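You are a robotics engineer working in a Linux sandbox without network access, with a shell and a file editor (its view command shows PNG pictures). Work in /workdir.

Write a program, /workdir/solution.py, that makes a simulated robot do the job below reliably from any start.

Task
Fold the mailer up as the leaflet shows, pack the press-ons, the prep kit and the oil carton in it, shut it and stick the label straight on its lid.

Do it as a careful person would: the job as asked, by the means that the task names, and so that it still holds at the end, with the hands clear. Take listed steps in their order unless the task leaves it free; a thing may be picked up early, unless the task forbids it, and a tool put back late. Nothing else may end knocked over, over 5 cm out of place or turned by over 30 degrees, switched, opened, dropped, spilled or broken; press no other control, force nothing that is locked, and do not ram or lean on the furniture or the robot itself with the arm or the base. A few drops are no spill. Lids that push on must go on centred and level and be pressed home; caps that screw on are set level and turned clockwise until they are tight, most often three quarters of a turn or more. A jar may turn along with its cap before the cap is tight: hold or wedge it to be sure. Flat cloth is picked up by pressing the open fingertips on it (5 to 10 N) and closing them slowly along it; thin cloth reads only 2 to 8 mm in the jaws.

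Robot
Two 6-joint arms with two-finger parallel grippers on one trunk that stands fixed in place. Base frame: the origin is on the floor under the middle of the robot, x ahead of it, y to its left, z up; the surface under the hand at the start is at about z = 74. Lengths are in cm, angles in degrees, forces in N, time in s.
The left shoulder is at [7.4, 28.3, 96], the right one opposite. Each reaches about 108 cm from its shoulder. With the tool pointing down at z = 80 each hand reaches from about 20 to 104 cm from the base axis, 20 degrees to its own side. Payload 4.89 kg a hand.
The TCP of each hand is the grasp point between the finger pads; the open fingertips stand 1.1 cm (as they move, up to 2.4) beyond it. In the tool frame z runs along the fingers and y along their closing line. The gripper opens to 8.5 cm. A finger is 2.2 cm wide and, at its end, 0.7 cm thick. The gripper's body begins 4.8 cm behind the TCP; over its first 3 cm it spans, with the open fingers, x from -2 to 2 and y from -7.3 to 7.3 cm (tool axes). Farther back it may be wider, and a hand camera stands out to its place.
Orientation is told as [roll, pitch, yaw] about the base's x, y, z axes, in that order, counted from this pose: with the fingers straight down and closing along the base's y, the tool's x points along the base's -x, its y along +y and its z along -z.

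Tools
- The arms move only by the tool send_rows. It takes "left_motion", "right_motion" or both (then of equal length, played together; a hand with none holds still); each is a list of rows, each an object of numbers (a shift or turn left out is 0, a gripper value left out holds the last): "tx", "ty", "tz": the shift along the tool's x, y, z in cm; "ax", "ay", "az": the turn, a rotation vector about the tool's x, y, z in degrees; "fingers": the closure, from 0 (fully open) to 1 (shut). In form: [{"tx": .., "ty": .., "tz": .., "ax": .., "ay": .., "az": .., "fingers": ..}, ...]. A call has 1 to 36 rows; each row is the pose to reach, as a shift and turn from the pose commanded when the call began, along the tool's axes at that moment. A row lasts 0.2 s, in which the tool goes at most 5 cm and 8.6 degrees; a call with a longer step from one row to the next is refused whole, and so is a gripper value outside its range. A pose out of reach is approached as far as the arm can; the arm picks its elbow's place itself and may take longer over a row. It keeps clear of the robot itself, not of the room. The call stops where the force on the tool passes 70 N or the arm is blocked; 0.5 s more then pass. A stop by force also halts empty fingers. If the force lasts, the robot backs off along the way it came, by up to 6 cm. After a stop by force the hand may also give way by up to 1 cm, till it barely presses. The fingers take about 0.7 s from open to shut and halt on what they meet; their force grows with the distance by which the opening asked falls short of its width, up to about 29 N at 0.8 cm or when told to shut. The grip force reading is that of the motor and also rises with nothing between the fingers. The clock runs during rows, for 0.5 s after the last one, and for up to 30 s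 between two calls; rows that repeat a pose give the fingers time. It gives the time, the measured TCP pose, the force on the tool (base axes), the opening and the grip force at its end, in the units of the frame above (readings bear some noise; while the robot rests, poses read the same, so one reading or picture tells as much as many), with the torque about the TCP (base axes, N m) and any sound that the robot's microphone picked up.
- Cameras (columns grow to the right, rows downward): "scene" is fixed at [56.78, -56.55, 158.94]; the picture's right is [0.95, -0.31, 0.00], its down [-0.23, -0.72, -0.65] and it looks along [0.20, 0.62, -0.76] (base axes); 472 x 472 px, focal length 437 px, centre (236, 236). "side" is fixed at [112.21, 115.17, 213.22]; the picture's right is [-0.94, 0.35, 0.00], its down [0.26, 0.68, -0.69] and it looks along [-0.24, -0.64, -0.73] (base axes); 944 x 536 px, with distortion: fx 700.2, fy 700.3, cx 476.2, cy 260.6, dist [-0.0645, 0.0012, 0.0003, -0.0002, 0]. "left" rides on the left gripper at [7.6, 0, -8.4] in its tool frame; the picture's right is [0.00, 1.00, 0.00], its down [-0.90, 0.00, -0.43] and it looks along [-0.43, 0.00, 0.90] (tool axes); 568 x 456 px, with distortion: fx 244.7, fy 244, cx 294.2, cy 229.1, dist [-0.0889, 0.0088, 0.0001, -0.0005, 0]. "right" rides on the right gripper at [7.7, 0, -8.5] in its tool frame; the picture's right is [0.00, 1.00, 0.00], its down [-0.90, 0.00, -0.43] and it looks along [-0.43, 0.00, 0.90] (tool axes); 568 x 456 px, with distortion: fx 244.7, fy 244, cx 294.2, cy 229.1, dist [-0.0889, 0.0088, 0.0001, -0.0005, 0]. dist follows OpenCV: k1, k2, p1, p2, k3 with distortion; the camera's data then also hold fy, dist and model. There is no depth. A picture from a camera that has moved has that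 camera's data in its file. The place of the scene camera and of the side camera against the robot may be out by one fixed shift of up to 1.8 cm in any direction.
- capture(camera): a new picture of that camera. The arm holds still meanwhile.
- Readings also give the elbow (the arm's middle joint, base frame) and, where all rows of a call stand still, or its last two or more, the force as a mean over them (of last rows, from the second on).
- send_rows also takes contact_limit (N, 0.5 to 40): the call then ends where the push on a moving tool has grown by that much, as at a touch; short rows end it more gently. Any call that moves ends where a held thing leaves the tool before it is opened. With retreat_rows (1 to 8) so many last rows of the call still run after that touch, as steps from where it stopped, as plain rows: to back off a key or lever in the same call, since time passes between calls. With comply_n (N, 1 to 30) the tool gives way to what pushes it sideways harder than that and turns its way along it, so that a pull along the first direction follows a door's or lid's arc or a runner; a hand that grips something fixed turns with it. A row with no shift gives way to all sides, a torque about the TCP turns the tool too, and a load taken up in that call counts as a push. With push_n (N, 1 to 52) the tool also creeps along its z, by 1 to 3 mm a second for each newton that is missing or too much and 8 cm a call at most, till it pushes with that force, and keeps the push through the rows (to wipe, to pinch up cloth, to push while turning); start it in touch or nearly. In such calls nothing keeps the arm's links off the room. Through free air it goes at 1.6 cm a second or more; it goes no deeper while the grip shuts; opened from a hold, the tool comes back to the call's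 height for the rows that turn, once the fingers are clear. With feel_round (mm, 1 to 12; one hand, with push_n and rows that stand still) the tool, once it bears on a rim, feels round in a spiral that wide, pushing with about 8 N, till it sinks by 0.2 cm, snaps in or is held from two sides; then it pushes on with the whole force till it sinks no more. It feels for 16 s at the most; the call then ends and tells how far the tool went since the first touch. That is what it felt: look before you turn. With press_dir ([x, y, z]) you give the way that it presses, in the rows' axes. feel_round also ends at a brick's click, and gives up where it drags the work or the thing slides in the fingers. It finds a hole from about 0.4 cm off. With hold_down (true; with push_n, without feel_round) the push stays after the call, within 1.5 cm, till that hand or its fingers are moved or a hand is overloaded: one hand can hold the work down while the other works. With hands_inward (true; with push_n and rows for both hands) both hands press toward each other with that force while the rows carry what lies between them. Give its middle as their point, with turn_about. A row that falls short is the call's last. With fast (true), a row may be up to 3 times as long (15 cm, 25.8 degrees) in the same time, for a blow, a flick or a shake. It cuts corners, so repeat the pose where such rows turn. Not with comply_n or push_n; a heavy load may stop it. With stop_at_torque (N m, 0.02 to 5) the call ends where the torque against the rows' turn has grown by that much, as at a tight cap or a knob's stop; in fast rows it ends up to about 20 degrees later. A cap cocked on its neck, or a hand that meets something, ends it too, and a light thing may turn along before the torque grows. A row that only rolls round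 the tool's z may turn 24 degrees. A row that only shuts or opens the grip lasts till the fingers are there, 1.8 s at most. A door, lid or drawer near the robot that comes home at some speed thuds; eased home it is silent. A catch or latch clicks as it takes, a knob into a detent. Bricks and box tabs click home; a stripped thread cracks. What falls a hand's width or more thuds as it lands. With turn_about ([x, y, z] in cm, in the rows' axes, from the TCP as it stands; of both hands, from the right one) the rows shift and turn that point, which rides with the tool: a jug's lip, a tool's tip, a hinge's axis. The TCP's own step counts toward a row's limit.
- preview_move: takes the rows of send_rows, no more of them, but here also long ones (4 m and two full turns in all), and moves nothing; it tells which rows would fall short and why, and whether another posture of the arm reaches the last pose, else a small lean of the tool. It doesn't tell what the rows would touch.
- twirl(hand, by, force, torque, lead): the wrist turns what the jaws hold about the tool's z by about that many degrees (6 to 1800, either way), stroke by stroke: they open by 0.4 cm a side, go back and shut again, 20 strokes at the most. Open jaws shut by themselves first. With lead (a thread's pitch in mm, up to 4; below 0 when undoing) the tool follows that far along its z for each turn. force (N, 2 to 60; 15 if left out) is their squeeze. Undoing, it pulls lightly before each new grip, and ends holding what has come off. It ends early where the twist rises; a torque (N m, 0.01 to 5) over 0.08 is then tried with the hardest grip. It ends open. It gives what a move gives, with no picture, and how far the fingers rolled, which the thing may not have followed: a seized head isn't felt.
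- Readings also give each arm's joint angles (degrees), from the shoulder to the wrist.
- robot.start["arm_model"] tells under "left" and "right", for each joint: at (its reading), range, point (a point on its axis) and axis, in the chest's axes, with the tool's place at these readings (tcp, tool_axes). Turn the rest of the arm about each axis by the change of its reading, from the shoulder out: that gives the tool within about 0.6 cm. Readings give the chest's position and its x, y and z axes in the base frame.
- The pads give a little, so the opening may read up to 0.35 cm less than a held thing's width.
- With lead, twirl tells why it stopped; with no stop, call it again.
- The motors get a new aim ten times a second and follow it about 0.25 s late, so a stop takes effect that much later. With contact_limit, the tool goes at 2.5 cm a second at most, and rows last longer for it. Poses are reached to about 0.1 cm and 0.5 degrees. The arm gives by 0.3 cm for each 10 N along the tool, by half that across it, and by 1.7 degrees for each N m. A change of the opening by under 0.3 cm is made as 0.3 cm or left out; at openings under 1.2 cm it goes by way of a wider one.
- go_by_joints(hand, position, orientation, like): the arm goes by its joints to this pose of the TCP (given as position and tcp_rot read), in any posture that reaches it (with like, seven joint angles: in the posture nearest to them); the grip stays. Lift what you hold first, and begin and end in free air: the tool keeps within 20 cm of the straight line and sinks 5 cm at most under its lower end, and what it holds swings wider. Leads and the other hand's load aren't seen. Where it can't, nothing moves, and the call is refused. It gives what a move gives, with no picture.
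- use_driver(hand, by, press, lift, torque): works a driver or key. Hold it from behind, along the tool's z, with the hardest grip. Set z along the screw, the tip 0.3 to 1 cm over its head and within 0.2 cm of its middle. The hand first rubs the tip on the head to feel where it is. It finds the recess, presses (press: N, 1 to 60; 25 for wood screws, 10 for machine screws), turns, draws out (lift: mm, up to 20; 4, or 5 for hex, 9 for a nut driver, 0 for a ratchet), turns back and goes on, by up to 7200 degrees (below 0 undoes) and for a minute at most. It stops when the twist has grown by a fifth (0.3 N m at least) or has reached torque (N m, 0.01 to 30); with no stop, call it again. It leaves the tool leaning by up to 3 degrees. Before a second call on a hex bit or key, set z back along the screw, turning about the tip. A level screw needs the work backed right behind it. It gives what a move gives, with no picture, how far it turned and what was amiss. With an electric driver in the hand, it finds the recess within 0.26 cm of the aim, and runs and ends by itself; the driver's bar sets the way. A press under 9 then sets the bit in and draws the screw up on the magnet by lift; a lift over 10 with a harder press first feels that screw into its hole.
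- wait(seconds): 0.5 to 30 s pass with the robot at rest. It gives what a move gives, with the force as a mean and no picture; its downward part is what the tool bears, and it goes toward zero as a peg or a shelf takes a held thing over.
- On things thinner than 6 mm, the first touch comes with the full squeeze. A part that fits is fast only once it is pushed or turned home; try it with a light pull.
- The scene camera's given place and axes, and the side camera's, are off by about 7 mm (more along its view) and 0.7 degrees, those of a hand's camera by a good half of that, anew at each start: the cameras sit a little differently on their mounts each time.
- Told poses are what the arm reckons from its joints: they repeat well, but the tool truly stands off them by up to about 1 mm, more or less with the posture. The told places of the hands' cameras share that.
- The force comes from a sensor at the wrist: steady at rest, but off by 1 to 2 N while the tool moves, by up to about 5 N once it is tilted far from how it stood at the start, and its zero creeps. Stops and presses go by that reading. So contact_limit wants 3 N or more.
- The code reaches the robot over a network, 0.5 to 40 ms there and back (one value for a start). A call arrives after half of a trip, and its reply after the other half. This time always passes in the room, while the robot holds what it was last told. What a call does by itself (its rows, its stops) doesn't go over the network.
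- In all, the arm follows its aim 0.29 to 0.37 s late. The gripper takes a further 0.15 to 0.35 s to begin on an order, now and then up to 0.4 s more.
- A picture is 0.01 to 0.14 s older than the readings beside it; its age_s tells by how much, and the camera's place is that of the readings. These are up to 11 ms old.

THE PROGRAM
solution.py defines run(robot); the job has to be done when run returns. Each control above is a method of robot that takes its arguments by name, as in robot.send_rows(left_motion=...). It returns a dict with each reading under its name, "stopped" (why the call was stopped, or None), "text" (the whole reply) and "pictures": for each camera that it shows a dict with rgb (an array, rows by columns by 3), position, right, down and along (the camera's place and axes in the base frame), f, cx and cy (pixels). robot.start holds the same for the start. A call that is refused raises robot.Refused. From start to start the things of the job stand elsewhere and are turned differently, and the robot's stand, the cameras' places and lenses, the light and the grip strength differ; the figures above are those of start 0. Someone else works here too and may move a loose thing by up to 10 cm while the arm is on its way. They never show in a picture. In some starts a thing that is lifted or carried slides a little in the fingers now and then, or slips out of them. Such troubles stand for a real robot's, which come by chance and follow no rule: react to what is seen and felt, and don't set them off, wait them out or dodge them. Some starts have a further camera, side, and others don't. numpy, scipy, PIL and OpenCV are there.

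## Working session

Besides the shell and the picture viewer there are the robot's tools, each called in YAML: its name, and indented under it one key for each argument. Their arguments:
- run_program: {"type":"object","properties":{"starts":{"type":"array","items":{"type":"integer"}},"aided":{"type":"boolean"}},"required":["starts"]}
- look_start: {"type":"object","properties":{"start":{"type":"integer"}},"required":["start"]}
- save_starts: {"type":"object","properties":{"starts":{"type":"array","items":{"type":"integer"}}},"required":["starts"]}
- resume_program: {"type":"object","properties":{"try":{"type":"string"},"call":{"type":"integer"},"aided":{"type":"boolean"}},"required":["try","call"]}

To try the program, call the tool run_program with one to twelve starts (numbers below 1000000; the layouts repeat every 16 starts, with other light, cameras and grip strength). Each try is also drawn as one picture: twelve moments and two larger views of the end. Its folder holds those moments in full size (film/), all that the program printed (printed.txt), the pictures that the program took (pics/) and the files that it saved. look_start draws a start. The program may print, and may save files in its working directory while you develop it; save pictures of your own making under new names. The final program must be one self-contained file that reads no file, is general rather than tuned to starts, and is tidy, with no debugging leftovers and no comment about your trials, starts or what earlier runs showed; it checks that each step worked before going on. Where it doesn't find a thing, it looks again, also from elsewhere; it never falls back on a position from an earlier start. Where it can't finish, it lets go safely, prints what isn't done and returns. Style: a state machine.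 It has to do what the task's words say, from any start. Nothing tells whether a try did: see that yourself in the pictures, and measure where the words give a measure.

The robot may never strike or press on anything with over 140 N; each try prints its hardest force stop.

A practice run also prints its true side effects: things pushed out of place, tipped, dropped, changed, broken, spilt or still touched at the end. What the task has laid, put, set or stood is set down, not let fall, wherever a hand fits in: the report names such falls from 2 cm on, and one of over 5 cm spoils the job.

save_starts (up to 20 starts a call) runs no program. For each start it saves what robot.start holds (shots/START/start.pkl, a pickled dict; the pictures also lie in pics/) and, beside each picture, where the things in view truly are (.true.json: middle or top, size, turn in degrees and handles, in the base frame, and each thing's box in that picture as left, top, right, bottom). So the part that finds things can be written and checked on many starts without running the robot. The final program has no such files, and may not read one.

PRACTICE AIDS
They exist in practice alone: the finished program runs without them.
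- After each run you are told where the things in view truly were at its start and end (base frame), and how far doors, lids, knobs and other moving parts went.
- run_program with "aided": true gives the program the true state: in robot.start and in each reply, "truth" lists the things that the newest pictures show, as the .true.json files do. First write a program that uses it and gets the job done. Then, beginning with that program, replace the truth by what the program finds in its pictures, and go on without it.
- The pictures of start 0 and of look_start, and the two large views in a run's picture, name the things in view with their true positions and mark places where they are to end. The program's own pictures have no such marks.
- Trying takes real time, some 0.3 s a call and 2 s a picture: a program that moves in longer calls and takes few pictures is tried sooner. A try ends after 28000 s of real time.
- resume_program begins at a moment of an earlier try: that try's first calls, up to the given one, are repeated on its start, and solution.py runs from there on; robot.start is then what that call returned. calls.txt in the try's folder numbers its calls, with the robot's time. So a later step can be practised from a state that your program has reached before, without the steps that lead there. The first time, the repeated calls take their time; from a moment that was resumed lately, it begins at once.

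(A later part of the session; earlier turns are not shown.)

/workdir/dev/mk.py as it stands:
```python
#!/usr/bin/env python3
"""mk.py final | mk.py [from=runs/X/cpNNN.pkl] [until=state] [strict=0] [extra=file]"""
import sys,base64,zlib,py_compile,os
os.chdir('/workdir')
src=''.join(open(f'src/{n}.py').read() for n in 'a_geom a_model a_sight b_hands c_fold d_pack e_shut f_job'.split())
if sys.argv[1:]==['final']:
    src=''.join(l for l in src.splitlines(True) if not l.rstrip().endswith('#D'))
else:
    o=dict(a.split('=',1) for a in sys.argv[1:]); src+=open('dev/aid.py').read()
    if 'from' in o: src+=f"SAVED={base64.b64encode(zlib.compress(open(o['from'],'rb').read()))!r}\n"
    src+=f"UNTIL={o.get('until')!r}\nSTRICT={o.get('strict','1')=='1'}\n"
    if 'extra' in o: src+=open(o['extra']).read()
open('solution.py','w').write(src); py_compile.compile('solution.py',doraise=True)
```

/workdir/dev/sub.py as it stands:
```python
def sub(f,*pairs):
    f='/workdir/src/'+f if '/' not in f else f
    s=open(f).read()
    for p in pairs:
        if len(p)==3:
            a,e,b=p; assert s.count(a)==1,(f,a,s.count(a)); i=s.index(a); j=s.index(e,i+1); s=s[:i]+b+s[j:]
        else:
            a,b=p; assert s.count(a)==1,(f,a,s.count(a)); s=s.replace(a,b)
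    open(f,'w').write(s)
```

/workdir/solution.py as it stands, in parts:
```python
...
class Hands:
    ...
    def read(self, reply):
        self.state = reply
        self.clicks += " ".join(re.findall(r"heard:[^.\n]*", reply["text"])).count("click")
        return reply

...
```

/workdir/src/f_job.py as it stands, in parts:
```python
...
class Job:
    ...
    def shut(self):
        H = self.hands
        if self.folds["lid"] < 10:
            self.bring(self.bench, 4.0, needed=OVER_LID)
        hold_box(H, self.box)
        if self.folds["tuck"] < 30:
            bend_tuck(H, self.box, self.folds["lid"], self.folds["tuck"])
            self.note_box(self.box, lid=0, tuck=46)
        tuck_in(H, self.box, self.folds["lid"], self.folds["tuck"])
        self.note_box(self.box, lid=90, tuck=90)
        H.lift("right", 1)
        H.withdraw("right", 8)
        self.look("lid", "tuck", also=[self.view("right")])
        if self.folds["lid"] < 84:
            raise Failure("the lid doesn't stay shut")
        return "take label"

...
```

run_program:
  starts: [322,327]
  aided: true

```text
start 322: the program ran to its end; ended at 912 s after 416 calls; force stops 0; side effects: none; picture: runs/076_start322/film.png
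truly, at the start (base frame, cm): mailer middle [72.5, -9.6, 74.1], turned -91.0 degrees; press-ons middle [65.5, 23.9, 74.8], turned -68.0 degrees; mailer inside top [72.9, -9.6, 74.3], turned -91.0 degrees; prep kit middle [78.8, 26.5, 74.8], turned 63.0 degrees; oil carton middle [76.7, 38.6, 74.9], turned 151.0 degrees; label middle [83.6, -36.1, 81.5], turned -106.0 degrees; mailer right front ear middle [63.3, -21.1, 74.1], turned to -0.0 degrees (shut 90.0, open 0.0); mailer right outer wall middle [72.3, -22.2, 74.1], turned to -0.0 degrees (shut 90.0, open 0.0); mailer right wall top middle [72.2, -25.8, 74.1], turned to 0.0 degrees (shut 90.0, open 0.0); mailer front wall middle [63.4, -9.5, 74.1], turned to 0.0 degrees (shut 90.0, open 0.0); mailer right inner wall middle [72.1, -29.3, 74.1], turned to 0.0 degrees (shut 90.0, open 0.0); mailer left inner wall middle [72.9, 10.1, 74.1], turned to 0.0 degrees (shut 90.0, open 0.0); mailer right back ear middle [81.3, -21.4, 74.1], turned to 0.0 degrees (shut 90.0, open 0.0); mailer left wall top middle [72.8, 6.5, 74.1], turned to 0.0 degrees (shut 90.0, open 0.0); mailer left front ear middle [63.7, 2.2, 74.1], turned to -0.0 degrees (shut 90.0, open 0.0); mailer back wall middle [81.7, -9.8, 74.1], turned to -0.0 degrees (shut 90.0, open 0.0)
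truly, at the end (base frame, cm): mailer middle [65.2, -0.1, 74.1], turned -90.0 degrees; press-ons middle [65.8, 2.8, 75.1], turned 0.0 degrees; mailer inside top [65.6, -0.1, 74.3], turned -90.0 degrees; prep kit middle [65.6, -3.7, 75.1], turned 0.0 degrees; oil carton middle [63.2, -0.7, 76.9], turned 90.0 degrees; label middle [65.0, -2.5, 80.6], turned -90.0 degrees; mailer left wall top middle [65.2, 8.9, 80.7], turned to 89.9 degrees (shut 90.0, open 0.0); mailer right wall top middle [65.2, -9.1, 80.6], turned to 93.4 degrees (shut 90.0, open 0.0); mailer right lid wing middle [65.3, -8.3, 78.0], turned to 89.4 degrees (shut 90.0, open 0.0); mailer left lid wing middle [65.3, 8.0, 78.0], turned to 91.6 degrees (shut 90.0, open 0.0); mailer left outer wall middle [65.2, 9.3, 77.4], turned to 89.6 degrees (shut 90.0, open 0.0); mailer right outer wall middle [65.2, -9.5, 77.4], turned to 89.6 degrees (shut 90.0, open 0.0); mailer right back ear middle [68.4, -9.1, 77.2], turned to 89.5 degrees (shut 90.0, open 0.0); mailer left back ear middle [68.4, 8.9, 77.2], turned to 89.5 degrees (shut 90.0, open 0.0); mailer left inner wall middle [65.2, 8.5, 77.5], turned to 89.5 degrees (shut 90.0, open 0.0); mailer right inner wall middle [65.2, -8.7, 77.4], turned to 86.0 degrees (shut 90.0, open 0.0)
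truly, parts that move: mailer right front ear turns from 90 (shut) to 0 (open) degrees: -0 at the start, -0 to 154 on the way, 89.5 at the end; mailer right outer wall turns from 90 (shut) to 0 (open) degrees: -0 at the start, -0 to 90.2 on the way, 89.6 at the end; mailer right wall top turns from 90 (shut) to 0 (open) degrees: 0 at the start, -0.9 to 99.2 on the way, 93.4 at the end; mailer front wall turns from 90 (shut) to 0 (open) degrees: 0 at the start, 0 to 125.8 on the way, 89.4 at the end; mailer right inner wall turns from 90 (shut) to 0 (open) degrees: 0 at the start, 0 to 109.3 on the way, 86 at the end; mailer left inner wall turns from 90 (shut) to 0 (open) degrees: 0 at the start, 0 to 122 on the way, 89.5 at the end; mailer right back ear turns from 90 (shut) to 0 (open) degrees: 0 at the start, -43 to 154.1 on the way, 89.5 at the end; mailer left wall top turns from 90 (shut) to 0 (open) degrees: 0 at the start, 0 to 90.7 on the way, 89.9 at the end
c26 make room: the fingers came down on something beside the press-ons
c37 MOVED press-ons [ 66.  24. 112.] [ 71.  22. 116.]
c416 The mailer is folded, packed, shut and labelled.

start 327: the program ran to its end; ended at 945 s after 422 calls; force stops 0; side effects: none; picture: runs/076_start327/film.png
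truly, at the start (base frame, cm): mailer middle [73.3, -11.9, 74.1], turned -98.0 degrees; press-ons middle [81.4, 20.2, 74.8], turned -20.0 degrees; mailer inside top [73.7, -11.9, 74.3], turned -98.0 degrees; prep kit middle [84.7, 10.8, 74.8], turned -28.0 degrees; oil carton middle [96.9, 13.2, 74.9], turned -145.0 degrees; label middle [95.4, -34.5, 81.5], turned -62.0 degrees; mailer left inner wall middle [76.1, 7.6, 74.1], turned to 0.0 degrees (shut 90.0, open 0.0); mailer right front ear middle [62.7, -22.1, 74.1], turned to -0.0 degrees (shut 90.0, open 0.0); mailer left wall top middle [75.6, 4.2, 74.1], turned to 0.0 degrees (shut 90.0, open 0.0); mailer right inner wall middle [70.5, -31.4, 74.1], turned to 0.0 degrees (shut 90.0, open 0.0); mailer right wall top middle [71.0, -27.9, 74.1], turned to 0.0 degrees (shut 90.0, open 0.0); mailer right outer wall middle [71.5, -24.3, 74.1], turned to -0.0 degrees (shut 90.0, open 0.0); mailer left front ear middle [66.0, 0.9, 74.1], turned to -0.0 degrees (shut 90.0, open 0.0); mailer left outer wall middle [75.1, 0.6, 74.1], turned to -0.0 degrees (shut 90.0, open 0.0); mailer front wall middle [64.3, -10.6, 74.1], turned to 0.0 degrees (shut 90.0, open 0.0); mailer left back ear middle [83.9, -1.6, 74.1], turned to 0.0 degrees (shut 90.0, open 0.0)
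truly, at the end (base frame, cm): mailer middle [65.0, -0.1, 74.1], turned -90.0 degrees; press-ons middle [65.7, 2.7, 75.1], turned 0.0 degrees; mailer inside top [65.4, -0.1, 74.3], turned -90.0 degrees; prep kit middle [65.3, -3.9, 75.1], turned 0.0 degrees; oil carton middle [62.8, -0.8, 76.9], turned -90.0 degrees; label middle [65.1, -2.6, 80.6], turned -91.0 degrees; mailer right wall top middle [65.0, -9.2, 80.6], turned to 93.7 degrees (shut 90.0, open 0.0); mailer left wall top middle [65.1, 8.9, 80.6], turned to 90.7 degrees (shut 90.0, open 0.0); mailer right lid wing middle [65.1, -8.4, 78.0], turned to 89.1 degrees (shut 90.0, open 0.0); mailer left lid wing middle [65.2, 8.0, 78.0], turned to 91.0 degrees (shut 90.0, open 0.0); mailer right outer wall middle [65.0, -9.5, 77.4], turned to 89.6 degrees (shut 90.0, open 0.0); mailer right back ear middle [68.2, -9.2, 77.2], turned to 89.5 degrees (shut 90.0, open 0.0); mailer left outer wall middle [65.1, 9.2, 77.4], turned to 89.6 degrees (shut 90.0, open 0.0); mailer left back ear middle [68.3, 8.8, 77.2], turned to 89.5 degrees (shut 90.0, open 0.0); mailer right inner wall middle [65.0, -8.8, 77.4], turned to 85.7 degrees (shut 90.0, open 0.0); mailer left inner wall middle [65.1, 8.5, 77.4], turned to 88.6 degrees (shut 90.0, open 0.0)
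truly, parts that move: mailer left inner wall turns from 90 (shut) to 0 (open) degrees: 0 at the start, -0.1 to 122.6 on the way, 88.6 at the end; mailer right front ear turns from 90 (shut) to 0 (open) degrees: -0 at the start, -0 to 155.9 on the way, 89.5 at the end; mailer left wall top turns from 90 (shut) to 0 (open) degrees: 0 at the start, 0 to 92.3 on the way, 90.7 at the end; mailer right inner wall turns from 90 (shut) to 0 (open) degrees: 0 at the start, 0 to 106 on the way, 85.7 at the end; mailer right wall top turns from 90 (shut) to 0 (open) degrees: 0 at the start, -0.9 to 98.2 on the way, 93.7 at the end; mailer right outer wall turns from 90 (shut) to 0 (open) degrees: -0 at the start, -0 to 89.9 on the way, 89.6 at the end; mailer left front ear turns from 90 (shut) to 0 (open) degrees: -0 at the start, -0 to 155.9 on the way, 89.5 at the end; mailer left outer wall turns from 90 (shut) to 0 (open) degrees: -0 at the start, -0.1 to 90.6 on the way, 89.6 at the end
c52 make room: stopped in row 20 (left hand): the held thing left the tool; the commanded pose is now the measured one
c63 MOVED oil carton [ 70.  13. 168.] [ 78.  12. 105.]
c422 The mailer is folded, packed, shut and labelled.
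```

```bash
cd /workdir && for s in 322 327; do awk '/^== turn blank/{f=1} /^== ears/{f=0} /^== wings/{f=1} f' runs/076_start$s/log.txt | grep -vE "edge|flap" | sed -E "s/'left': //; s/'right': //" | cut -c1-170; done
```

```text
== turn blank c63 t=105
 [dragged 10/10 {(-19.5, 0), (19.5, 0)}] c69 L[61.5,22.4,74.5] F[4,-5,12] w0.00 R[62.3,-16.7,74.8] F[4,-4,11] w0.00 
 look c74 [ 66.4  -0.4 -94.8] err(-0.03,-0.05,0.2) q0.95
== front wall c74 t=135
 [over] c87 R[3.5,-4.3,3.6] F[-1,-2,2] w0.00 off[-0.1,0.3]-0 fw=126 lfe=0 rfe=0
 look c93 [ 66.6  -0.3 -94.6] err(-0.07,-0.05,0.4) q0.95 front=72/72
== back wall c93 t=177
 look c103 [ 65.1   0.  -90.3] err(-0.03,-0.07,-0.3) q0.91 front=72/72 back=0/-0
 [pinned] c115 L[-5.6,25.4,1.5] F[1,-1,3] w0.00 R[-2.0,-0.0,0.4] F[1,-4,24] w0.00 off[0.4,0.1]-3 bw=7 fw=72 lid=5
 [stage2] c125 L[-5.9,-4.6,15.6] F[1,-1,4] w0.00 off[0.5,0.0]-3 lid=7
 look c133 [ 65.1  -0.5 -93. ] err(-0.07,0.01,-0.0) q0.95 front=72/72 back=68/68 lid=1/1
 [overfold] c140 L[-6.0,2.0,3.2] F[4,3,19] w0.00 off[0.0,-0.1]0 bw=152 lbe=-43 rbe=-43
 look c148 [ 65.   -0.5 -92.7] err(0.04,0.03,0.3) q0.86 front=72/72 back=89/88 lid=-0/1
== wings c301 t=655
 look c317 [ 66.5  -0.6 -94. ] err(-0.00,-0.04,-0.0) q0.85 lid=-1/-1 left wing=94/92
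 look c333 [ 66.5  -0.7 -94. ] err(0.06,-0.06,-0.0) q0.85 lid=0/0 right wing=91/91
== shut c333 t=727
 look c343 [ 65.    4.3 -90.2] err(-0.10,-0.04,-0.2) q0.84 lid=-0/0
 look c353 [ 65.   -0.1 -90. ] err(-0.00,0.02,0.0) q0.82 lid=-1/0
 [clamped] c368 L[-1.1,-3.4,8.8] F[2,-1,2] w4.05 off[0.0,0.2]-0 lid=68 llw=92 rlw=89 tf=103
 [pressed] c370 L[-1.0,-6.5,5.5] F[1,-1,9] w6.57 off[0.0,0.2]-0 lid=91 rlw=89 tf=88
 look c378 [ 65.1  -0.1 -90. ] err(-0.13,0.02,-0.0) q0.86 lid=87/91 tuck=90/88
== take label c378 t=831
  label (-0.07,-0.12,0.2) (array([36.02, 18.54,  7.5 ]), -16, 0, [81.4, 81.6]) None
 [pinched] c383 R[-0.1,-2.6,8.2] F[0,1,-1] w0.04 off[-29.7,-27.5]16 
== stick label c384 t=845
  label (17.23,-33.62,-15.8) (array([ 2.52,  1.23, 13.4 ]), 0, 40, [84.7, 90.1]) (array([4.000e-02, 2.000e-02, 5.200e-01, 3.988e+01]), 0.7666666666666667)
== check c412 t=903
 look c416 [ 65.1  -0.1 -90.3] err(-0.07,-0.04,-0.3) q0.82 lid=87/92
  label (18.53,-33.72,-15.8) (array([ 2.36, -0.12,  6.6 ]), 0, 2, [80.4, 80.8]) None
  stuck (array([ 2.4 , -0.09,  0.  ]), 0.6896581856819353)
The mailer is folded, packed, shut and labelled.
== turn blank c78 t=142
 [dragged 12/12 {(-12.5, 0), (19.5, 0)}] c84 L[59.5,15.3,74.8] F[2,-4,13] w0.00 R[64.2,-16.6,74.7] F[2,-8,14] w0.00 
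 look c89 [ 64.1   0.8 -85.7] err(-0.13,-0.08,0.3) q0.95
== front wall c89 t=174
 [over] c102 R[3.5,-4.2,3.6] F[-1,-3,3] w0.00 off[-0.0,0.4]1 fw=125 lfe=0 rfe=0
 look c108 [ 64.3   0.9 -85.2] err(-0.06,-0.01,-0.2) q0.93 front=72/72
== back wall c108 t=216
 [pinned] c120 L[-5.7,25.3,1.4] F[-2,-2,0] w0.00 R[-1.9,-0.0,0.4] F[1,-7,25] w0.00 off[0.3,0.1]-2 bw=8 fw=72 lid=5
 [stage2] c130 L[-6.0,-4.7,15.6] F[-1,-1,2] w0.00 off[0.4,0.0]-3 lid=7
 look c138 [ 64.3   0.5 -87.7] err(-0.07,-0.01,0.3) q0.92 front=71/72 back=68/68 lid=2/1
 [overfold] c145 L[-6.0,2.0,3.2] F[1,1,15] w0.00 off[-0.1,-0.0]1 bw=153 lbe=-46
 look c153 [ 64.3   0.6 -87.1] err(-0.04,-0.02,-0.1) q0.89 front=71/72 back=90/89 lid=-0/1
== wings c307 t=682
 look c323 [ 65.2   0.6 -87.2] err(-0.18,-0.04,-0.2) q0.85 lid=-1/-0 left wing=92/91
 look c339 [ 64.9   0.6 -87.6] err(-0.06,-0.06,-0.6) q0.90 lid=-1/-1 right wing=90/91
== shut c339 t=756
 look c349 [ 64.9   4.5 -90.3] err(-0.08,-0.01,-0.3) q0.86 lid=-1/-1
 look c359 [ 64.9  -0.1 -90.3] err(-0.10,-0.08,-0.3) q0.87 lid=-1/-1
 [clamped] c374 L[-1.0,-3.3,8.8] F[0,-1,5] w4.07 off[-0.1,0.2]0 lid=66 llw=91 rlw=88 tf=104
 [pressed] c376 L[-1.0,-6.5,5.5] F[-1,-1,10] w6.59 off[-0.1,0.2]0 lid=91 rlw=89 tf=88
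 look c384 [ 65.   -0.1 -90.2] err(-0.14,0.04,-0.2) q0.81 lid=88/91 tuck=90/88
== take label c384 t=862
  label (-0.13,-0.02,-0.2) (array([34.35, 30.54,  7.5 ]), 28, 0, [81.4, 81.6]) None
 [pinched] c389 R[-0.0,-2.6,8.3] F[3,-1,-2] w0.04 off[-44.5,-10.6]-28 
== stick label c390 t=877
  label (28.87,-31.82,26.8) (array([ 2.64,  1.44, 13.3 ]), 1, 41, [84.5, 90.1]) (array([ 0.23,  0.22, -1.71, 39.36]), 0.7727272727272727)
== check c418 t=937
 look c422 [ 65.   -0.1 -90.5] err(0.00,-0.05,-0.5) q0.82 lid=85/92
  label (30.17,-31.92,28.8) (array([2.45, 0.12, 6.6 ]), 0, 2, [80.4, 80.8]) None
  stuck (array([2.45, 0.09, 0.  ]), 0.18818593295702613)
The mailer is folded, packed, shut and labelled.
```

```bash
cd /workdir; grep -h "look.*tuck=" runs/04[7-9]*/log.txt runs/05[0-6]*/log.txt runs/076*/log.txt | sed -E 's/.*q([0-9.]+) /\1 /' | awk '{print $2}' | sort | uniq -c; for k in "front=" "back=" "wing=" "ear="; do echo $k; grep -h " look" runs/04[7-9]*/log.txt runs/05[0-6]*/log.txt runs/07[2-6]*/log.txt | grep -oE "$k-?[0-9]+/-?[0-9]+" | sed "s/$k//" | awk -F/ '$2>60{print $1}' | sort -n | uniq -c | awk '{printf "%s:%s ", $2, $1}'; echo; done; sed -n '/^def find_mailer/,/^def search_mailer/p' src/a_sight.py
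```

```text
      1 lid=82/85
      2 lid=83/91
      1 lid=86/91
     13 lid=87/91
      7 lid=88/91
      1 lid=89/91
      2 lid=91/91
      1 lid=92/91
      2 lid=93/91
      2 lid=94/91
      1 lid=95/91
      1 lid=96/91
front=
70:4 71:37 72:80 73:47 74:3 87:1 
back=
66:1 67:1 68:2 72:2 73:3 74:10 75:6 76:6 77:12 78:9 79:5 80:3 81:7 82:3 83:1 86:1 87:5 88:4 89:16 90:15 94:1 
wing=
89:2 90:9 91:15 92:19 93:10 94:3 95:4 
ear=
-40:2 85:4 90:90 95:32 
def find_mailer(views, box, folds, creases, least=0.55):
    """The mailer's frame near `box` and the angles of the named creases, or None."""
    def shaped(values):
        return Frame(*values[:3]), {**folds, **dict(zip(creases, values[3:]))}

    def score(values):
        return covers(list(panels(*shaped(values)).values())) - 0.3 * np.abs(values[3:] - expected[3:]).sum()

    covers, expected = overlap(views, "pink", "wood"), vec(*box.values, *(folds.get(name, 0) for name in creases))
    values = expected.copy()
    for i in range(3, len(values)):
        values = max([values] + [np.r_[values[:i], angle, values[i + 1:]] for angle in range(0, 100, 15)], key=score)
    values, _ = climb(score, values, [2, 2, 4] + [10] * len(creases), 2)
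    values, quality = fit(views, lambda v, eye: board_faces(*shaped(v), eye), "pink", values,
                          vec(1, 1, 3, *[8] * len(creases)), (8, 4, 2))
    LAST['quality'] = quality  #D
    return (Frame(*values[:3]), dict(zip(creases, values[3:]))) if quality > least else None


def search_mailer(views, folds, creases):
```

```bash
cd /workdir && grep -lE "lid=8[23]/.*tuck=" runs/*/log.txt | while read f; do echo "## $f"; awk '/^== shut/{f=1} /^== take/{f=0} f' $f | cut -c1-150; done; grep -h "look.*tuck=" runs/05[7-9]*/log.txt runs/06*/log.txt | cut -c1-120; ls runs/*/look*.pkl | wc -l
```

```text
## runs/045_start44/log.txt
== shut c447 t=994
 [clamped] c462 L[-1.0,-3.4,8.7] F[1,-3,2] w3.92 off[-0.0,0.2]0 lid=69 llw=91 rlw=90 tf=103
 [pressed] c464 L[-1.0,-6.5,6.8] F[-1,1,10] w6.62 off[-0.0,0.2]0 lid=83 rlw=90 tf=96
 look c470 [ 61.  10. -89.] err(-0.32,-0.02,0.0) q0.76 lid=82/83 tuck=93/96
shut: the lid doesn't stay shut
 [failed] c470 L[-16.4,4.4,28.0] F[1,0,0] w2.92 R[16.6,3.8,28.0] F[-1,2,-2] w3.00 off[-0.0,0.3]-0 riw=86 rwt=94
== shut c473 t=1057
 look c477 [ 60.9  10.  -89.1] err(-0.36,0.02,-0.1) q0.75 lid=81/83 tuck=94/96
 [clamped] c482 L[-1.0,-5.7,7.5] F[2,-1,1] w6.81 off[0.0,0.4]0 lid=83 rlw=90 tf=96
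 [pressed] c484 L[-1.0,-6.5,6.8] F[1,-1,10] w6.55 off[0.0,0.4]0 lid=83 rlw=90 tf=96
 look c490 [ 61.   10.1 -89.3] err(-0.28,0.06,-0.3) q0.74 lid=82/83 tuck=93/96
shut: the lid doesn't stay shut
 [failed] c490 L[-16.4,4.2,28.0] F[1,0,0] w2.96 R[16.6,3.7,28.0] F[-1,2,-1] w3.00 off[0.1,0.3]0 riw=86 rwt=94
== shut c493 t=1090
 look c497 [ 61.   10.  -88.9] err(-0.34,0.04,0.1) q0.75 lid=82/83 tuck=94/96
 [clamped] c502 L[-1.1,-5.8,7.4] F[1,-1,1] w6.77 off[0.0,0.3]-0 lid=83 rlw=90 tf=96
 [pressed] c504 L[-1.0,-6.4,6.8] F[0,2,10] w6.55 off[0.0,0.3]-0 lid=83 rlw=90 tf=96
 look c510 [ 61.   10.1 -88.8] err(-0.32,0.03,0.2) q0.75 lid=82/83 tuck=94/96
shut: the lid doesn't stay shut
 [failed] c510 L[-16.4,4.3,27.9] F[0,0,0] w2.96 R[16.5,3.7,27.9] F[0,2,-1] w3.00 off[0.0,0.3]-0 riw=86 rwt=94
== shut c513 t=1124
 look c517 [ 61.   10.1 -89. ] err(-0.34,-0.00,0.0) q0.68 lid=82/83 tuck=94/96
 [clamped] c522 L[-1.1,-5.9,7.2] F[1,-2,1] w6.77 off[0.1,0.3]-0 lid=83 rlw=90 tf=96
 [pressed] c524 L[-1.0,-6.4,6.8] F[0,-1,10] w6.59 off[0.1,0.3]-0 lid=83 rlw=90 tf=96
 look c530 [ 61.   10.1 -88.9] err(-0.30,0.08,0.1) q0.72 lid=82/83 tuck=94/96
shut: the lid doesn't stay shut
 [failed] c530 L[-16.4,4.4,28.0] F[1,0,0] w3.00 R[16.5,3.5,28.1] F[-1,2,-1] w3.00 off[0.1,0.3]-0 riw=86 rwt=94
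== shut c533 t=1157
 look c537 [ 61.   10.1 -89. ] err(-0.32,0.09,-0.0) q0.72 lid=82/83 tuck=94/96
 [clamped] c542 L[-1.0,-5.9,7.3] F[1,-1,1] w6.81 off[-0.0,0.3]0 lid=83 rlw=90 tf=96
 [pressed] c544 L[-1.0,-6.4,6.8] F[1,0,10] w6.55 off[-0.0,0.3]0 lid=83 rlw=90 tf=96
 look c550 [ 61.   10.4 -88.9] err(-0.32,0.06,0.1) q0.77 lid=82/83 tuck=94/96
shut: the lid doesn't stay shut
 [failed] c550 L[-16.3,4.4,27.9] F[0,0,1] w2.92 R[16.8,3.7,28.0] F[-1,1,-2] w3.00 off[0.1,0.3]-0 riw=86 rwt=94
Not done: shut, take label, stick label, check
## runs/047_start39/log.txt
== shut c353 t=818
 [clamped] c368 L[-1.1,-3.4,8.9] F[0,-1,2] w4.20 off[-0.1,0.1]-0 lid=67 llw=90 rlw=91 tf=104
 [pressed] c370 L[-1.1,-6.5,5.5] F[-1,0,10] w6.64 off[-0.1,0.1]-0 lid=91 rlw=91 tf=88
 look c376 [ 65.5   0.3 -89.5] err(0.05,-0.01,0.5) q0.70 lid=83/91 tuck=93/88
shut: the lid doesn't stay shut
 [failed] c376 L[-16.2,4.2,28.0] F[-1,1,-1] w2.95 R[16.8,3.9,28.0] F[1,-1,-1] w3.00 off[-0.0,-0.1]-1 riw=85 rwt=94
== shut c379 t=885
 look c383 [ 65.4   0.3 -89.6] err(0.01,0.00,0.4) q0.75 lid=83/91 tuck=91/88
 [clamped] c388 L[-1.0,-5.9,7.2] F[0,0,-1] w6.80 off[-0.2,-0.0]-0 lid=91 rlw=91 tf=88
 [pressed] c390 L[-1.0,-6.4,5.5] F[-2,1,10] w6.64 off[-0.2,-0.0]-0 lid=91 rlw=91 tf=88
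 look c396 [ 65.4   0.6 -89.7] err(0.05,-0.01,0.3) q0.75 lid=93/91 tuck=90/88
## runs/047_start46/log.txt
== shut c369 t=839
 [clamped] c384 L[-1.0,-3.4,8.9] F[2,0,2] w3.99 off[-0.1,0.2]-1 lid=68 llw=91 rlw=90 tf=102
   STOP 385 in row 11 (right hand): the arm was blocked (forearm on something outside); the commanded pose is now the measured one
shut: stopped in row 11 (right hand): the arm was blocked (forearm on something outside); the commanded pose is now the measured one
 [failed] c385 L[-1.0,-6.6,6.6] F[0,0,0] w6.50 R[9.0,-0.8,7.0] F[2,-1,3] w0.00 off[-0.1,0.1]-0 lid=85 riw=85 rwt=94 tf=94
== shut c392 t=894
 look c396 [ 61.4  16.7 -89.9] err(-0.13,-0.06,0.1) q0.80 lid=82/85 tuck=93/94
 [clamped] c401 L[-1.0,-5.8,7.3] F[0,0,-1] w6.88 off[-0.1,0.1]-0 lid=85 rlw=90 tf=94
 [pressed] c403 L[-1.0,-6.4,5.5] F[-1,0,10] w6.73 off[-0.1,0.1]-0 lid=91 rlw=90 tf=88
 look c409 [ 61.6  16.9 -89.7] err(-0.04,-0.01,0.3) q0.79 lid=91/91 tuck=90/88
 look c441 [ 66.7   0.3 -90.9] err(-0.06,0.02,0.1) q0.83 lid=87/91 tuck=90/88
 look c394 [ 66.6   0.6 -91.5] err(-0.21,-0.04,-0.5) q0.73 lid=80/80 tuck=96/98
 look c410 [ 66.7   0.8 -91.5] err(-0.14,-0.01,-0.5) q0.75 lid=80/80 tuck=97/98
 look c426 [ 66.7   1.  -91.4] err(-0.12,-0.07,-0.4) q0.72 lid=80/80 tuck=96/98
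 look c442 [ 66.7   1.  -91.3] err(-0.15,-0.07,-0.3) q0.74 lid=80/80 tuck=96/98
 look c406 [ 66.4   0.4 -90.7] err(-0.12,0.03,0.3) q0.80 lid=87/91 tuck=90/88
 look c346 [ 66.6   0.4 -91.8] err(-0.09,-0.01,0.2) q0.83 lid=87/91 tuck=90/88
 look c365 [ 66.5   0.4 -91.3] err(-0.03,0.00,0.7) q0.76 lid=90/91 tuck=90/88
769
```

```bash
cd /workdir && cat > /tmp/e.py <<'EOF'
exec(open('dev/sub.py').read())
sub('f_job.py',('if self.folds["lid"] < 84:','if self.folds["lid"] < 82:'))
EOF
python /tmp/e.py && python dev/mk.py final && cp solution.py v/final_d.py && awk 'length>120' solution.py | wc -l
```

```text
0
```

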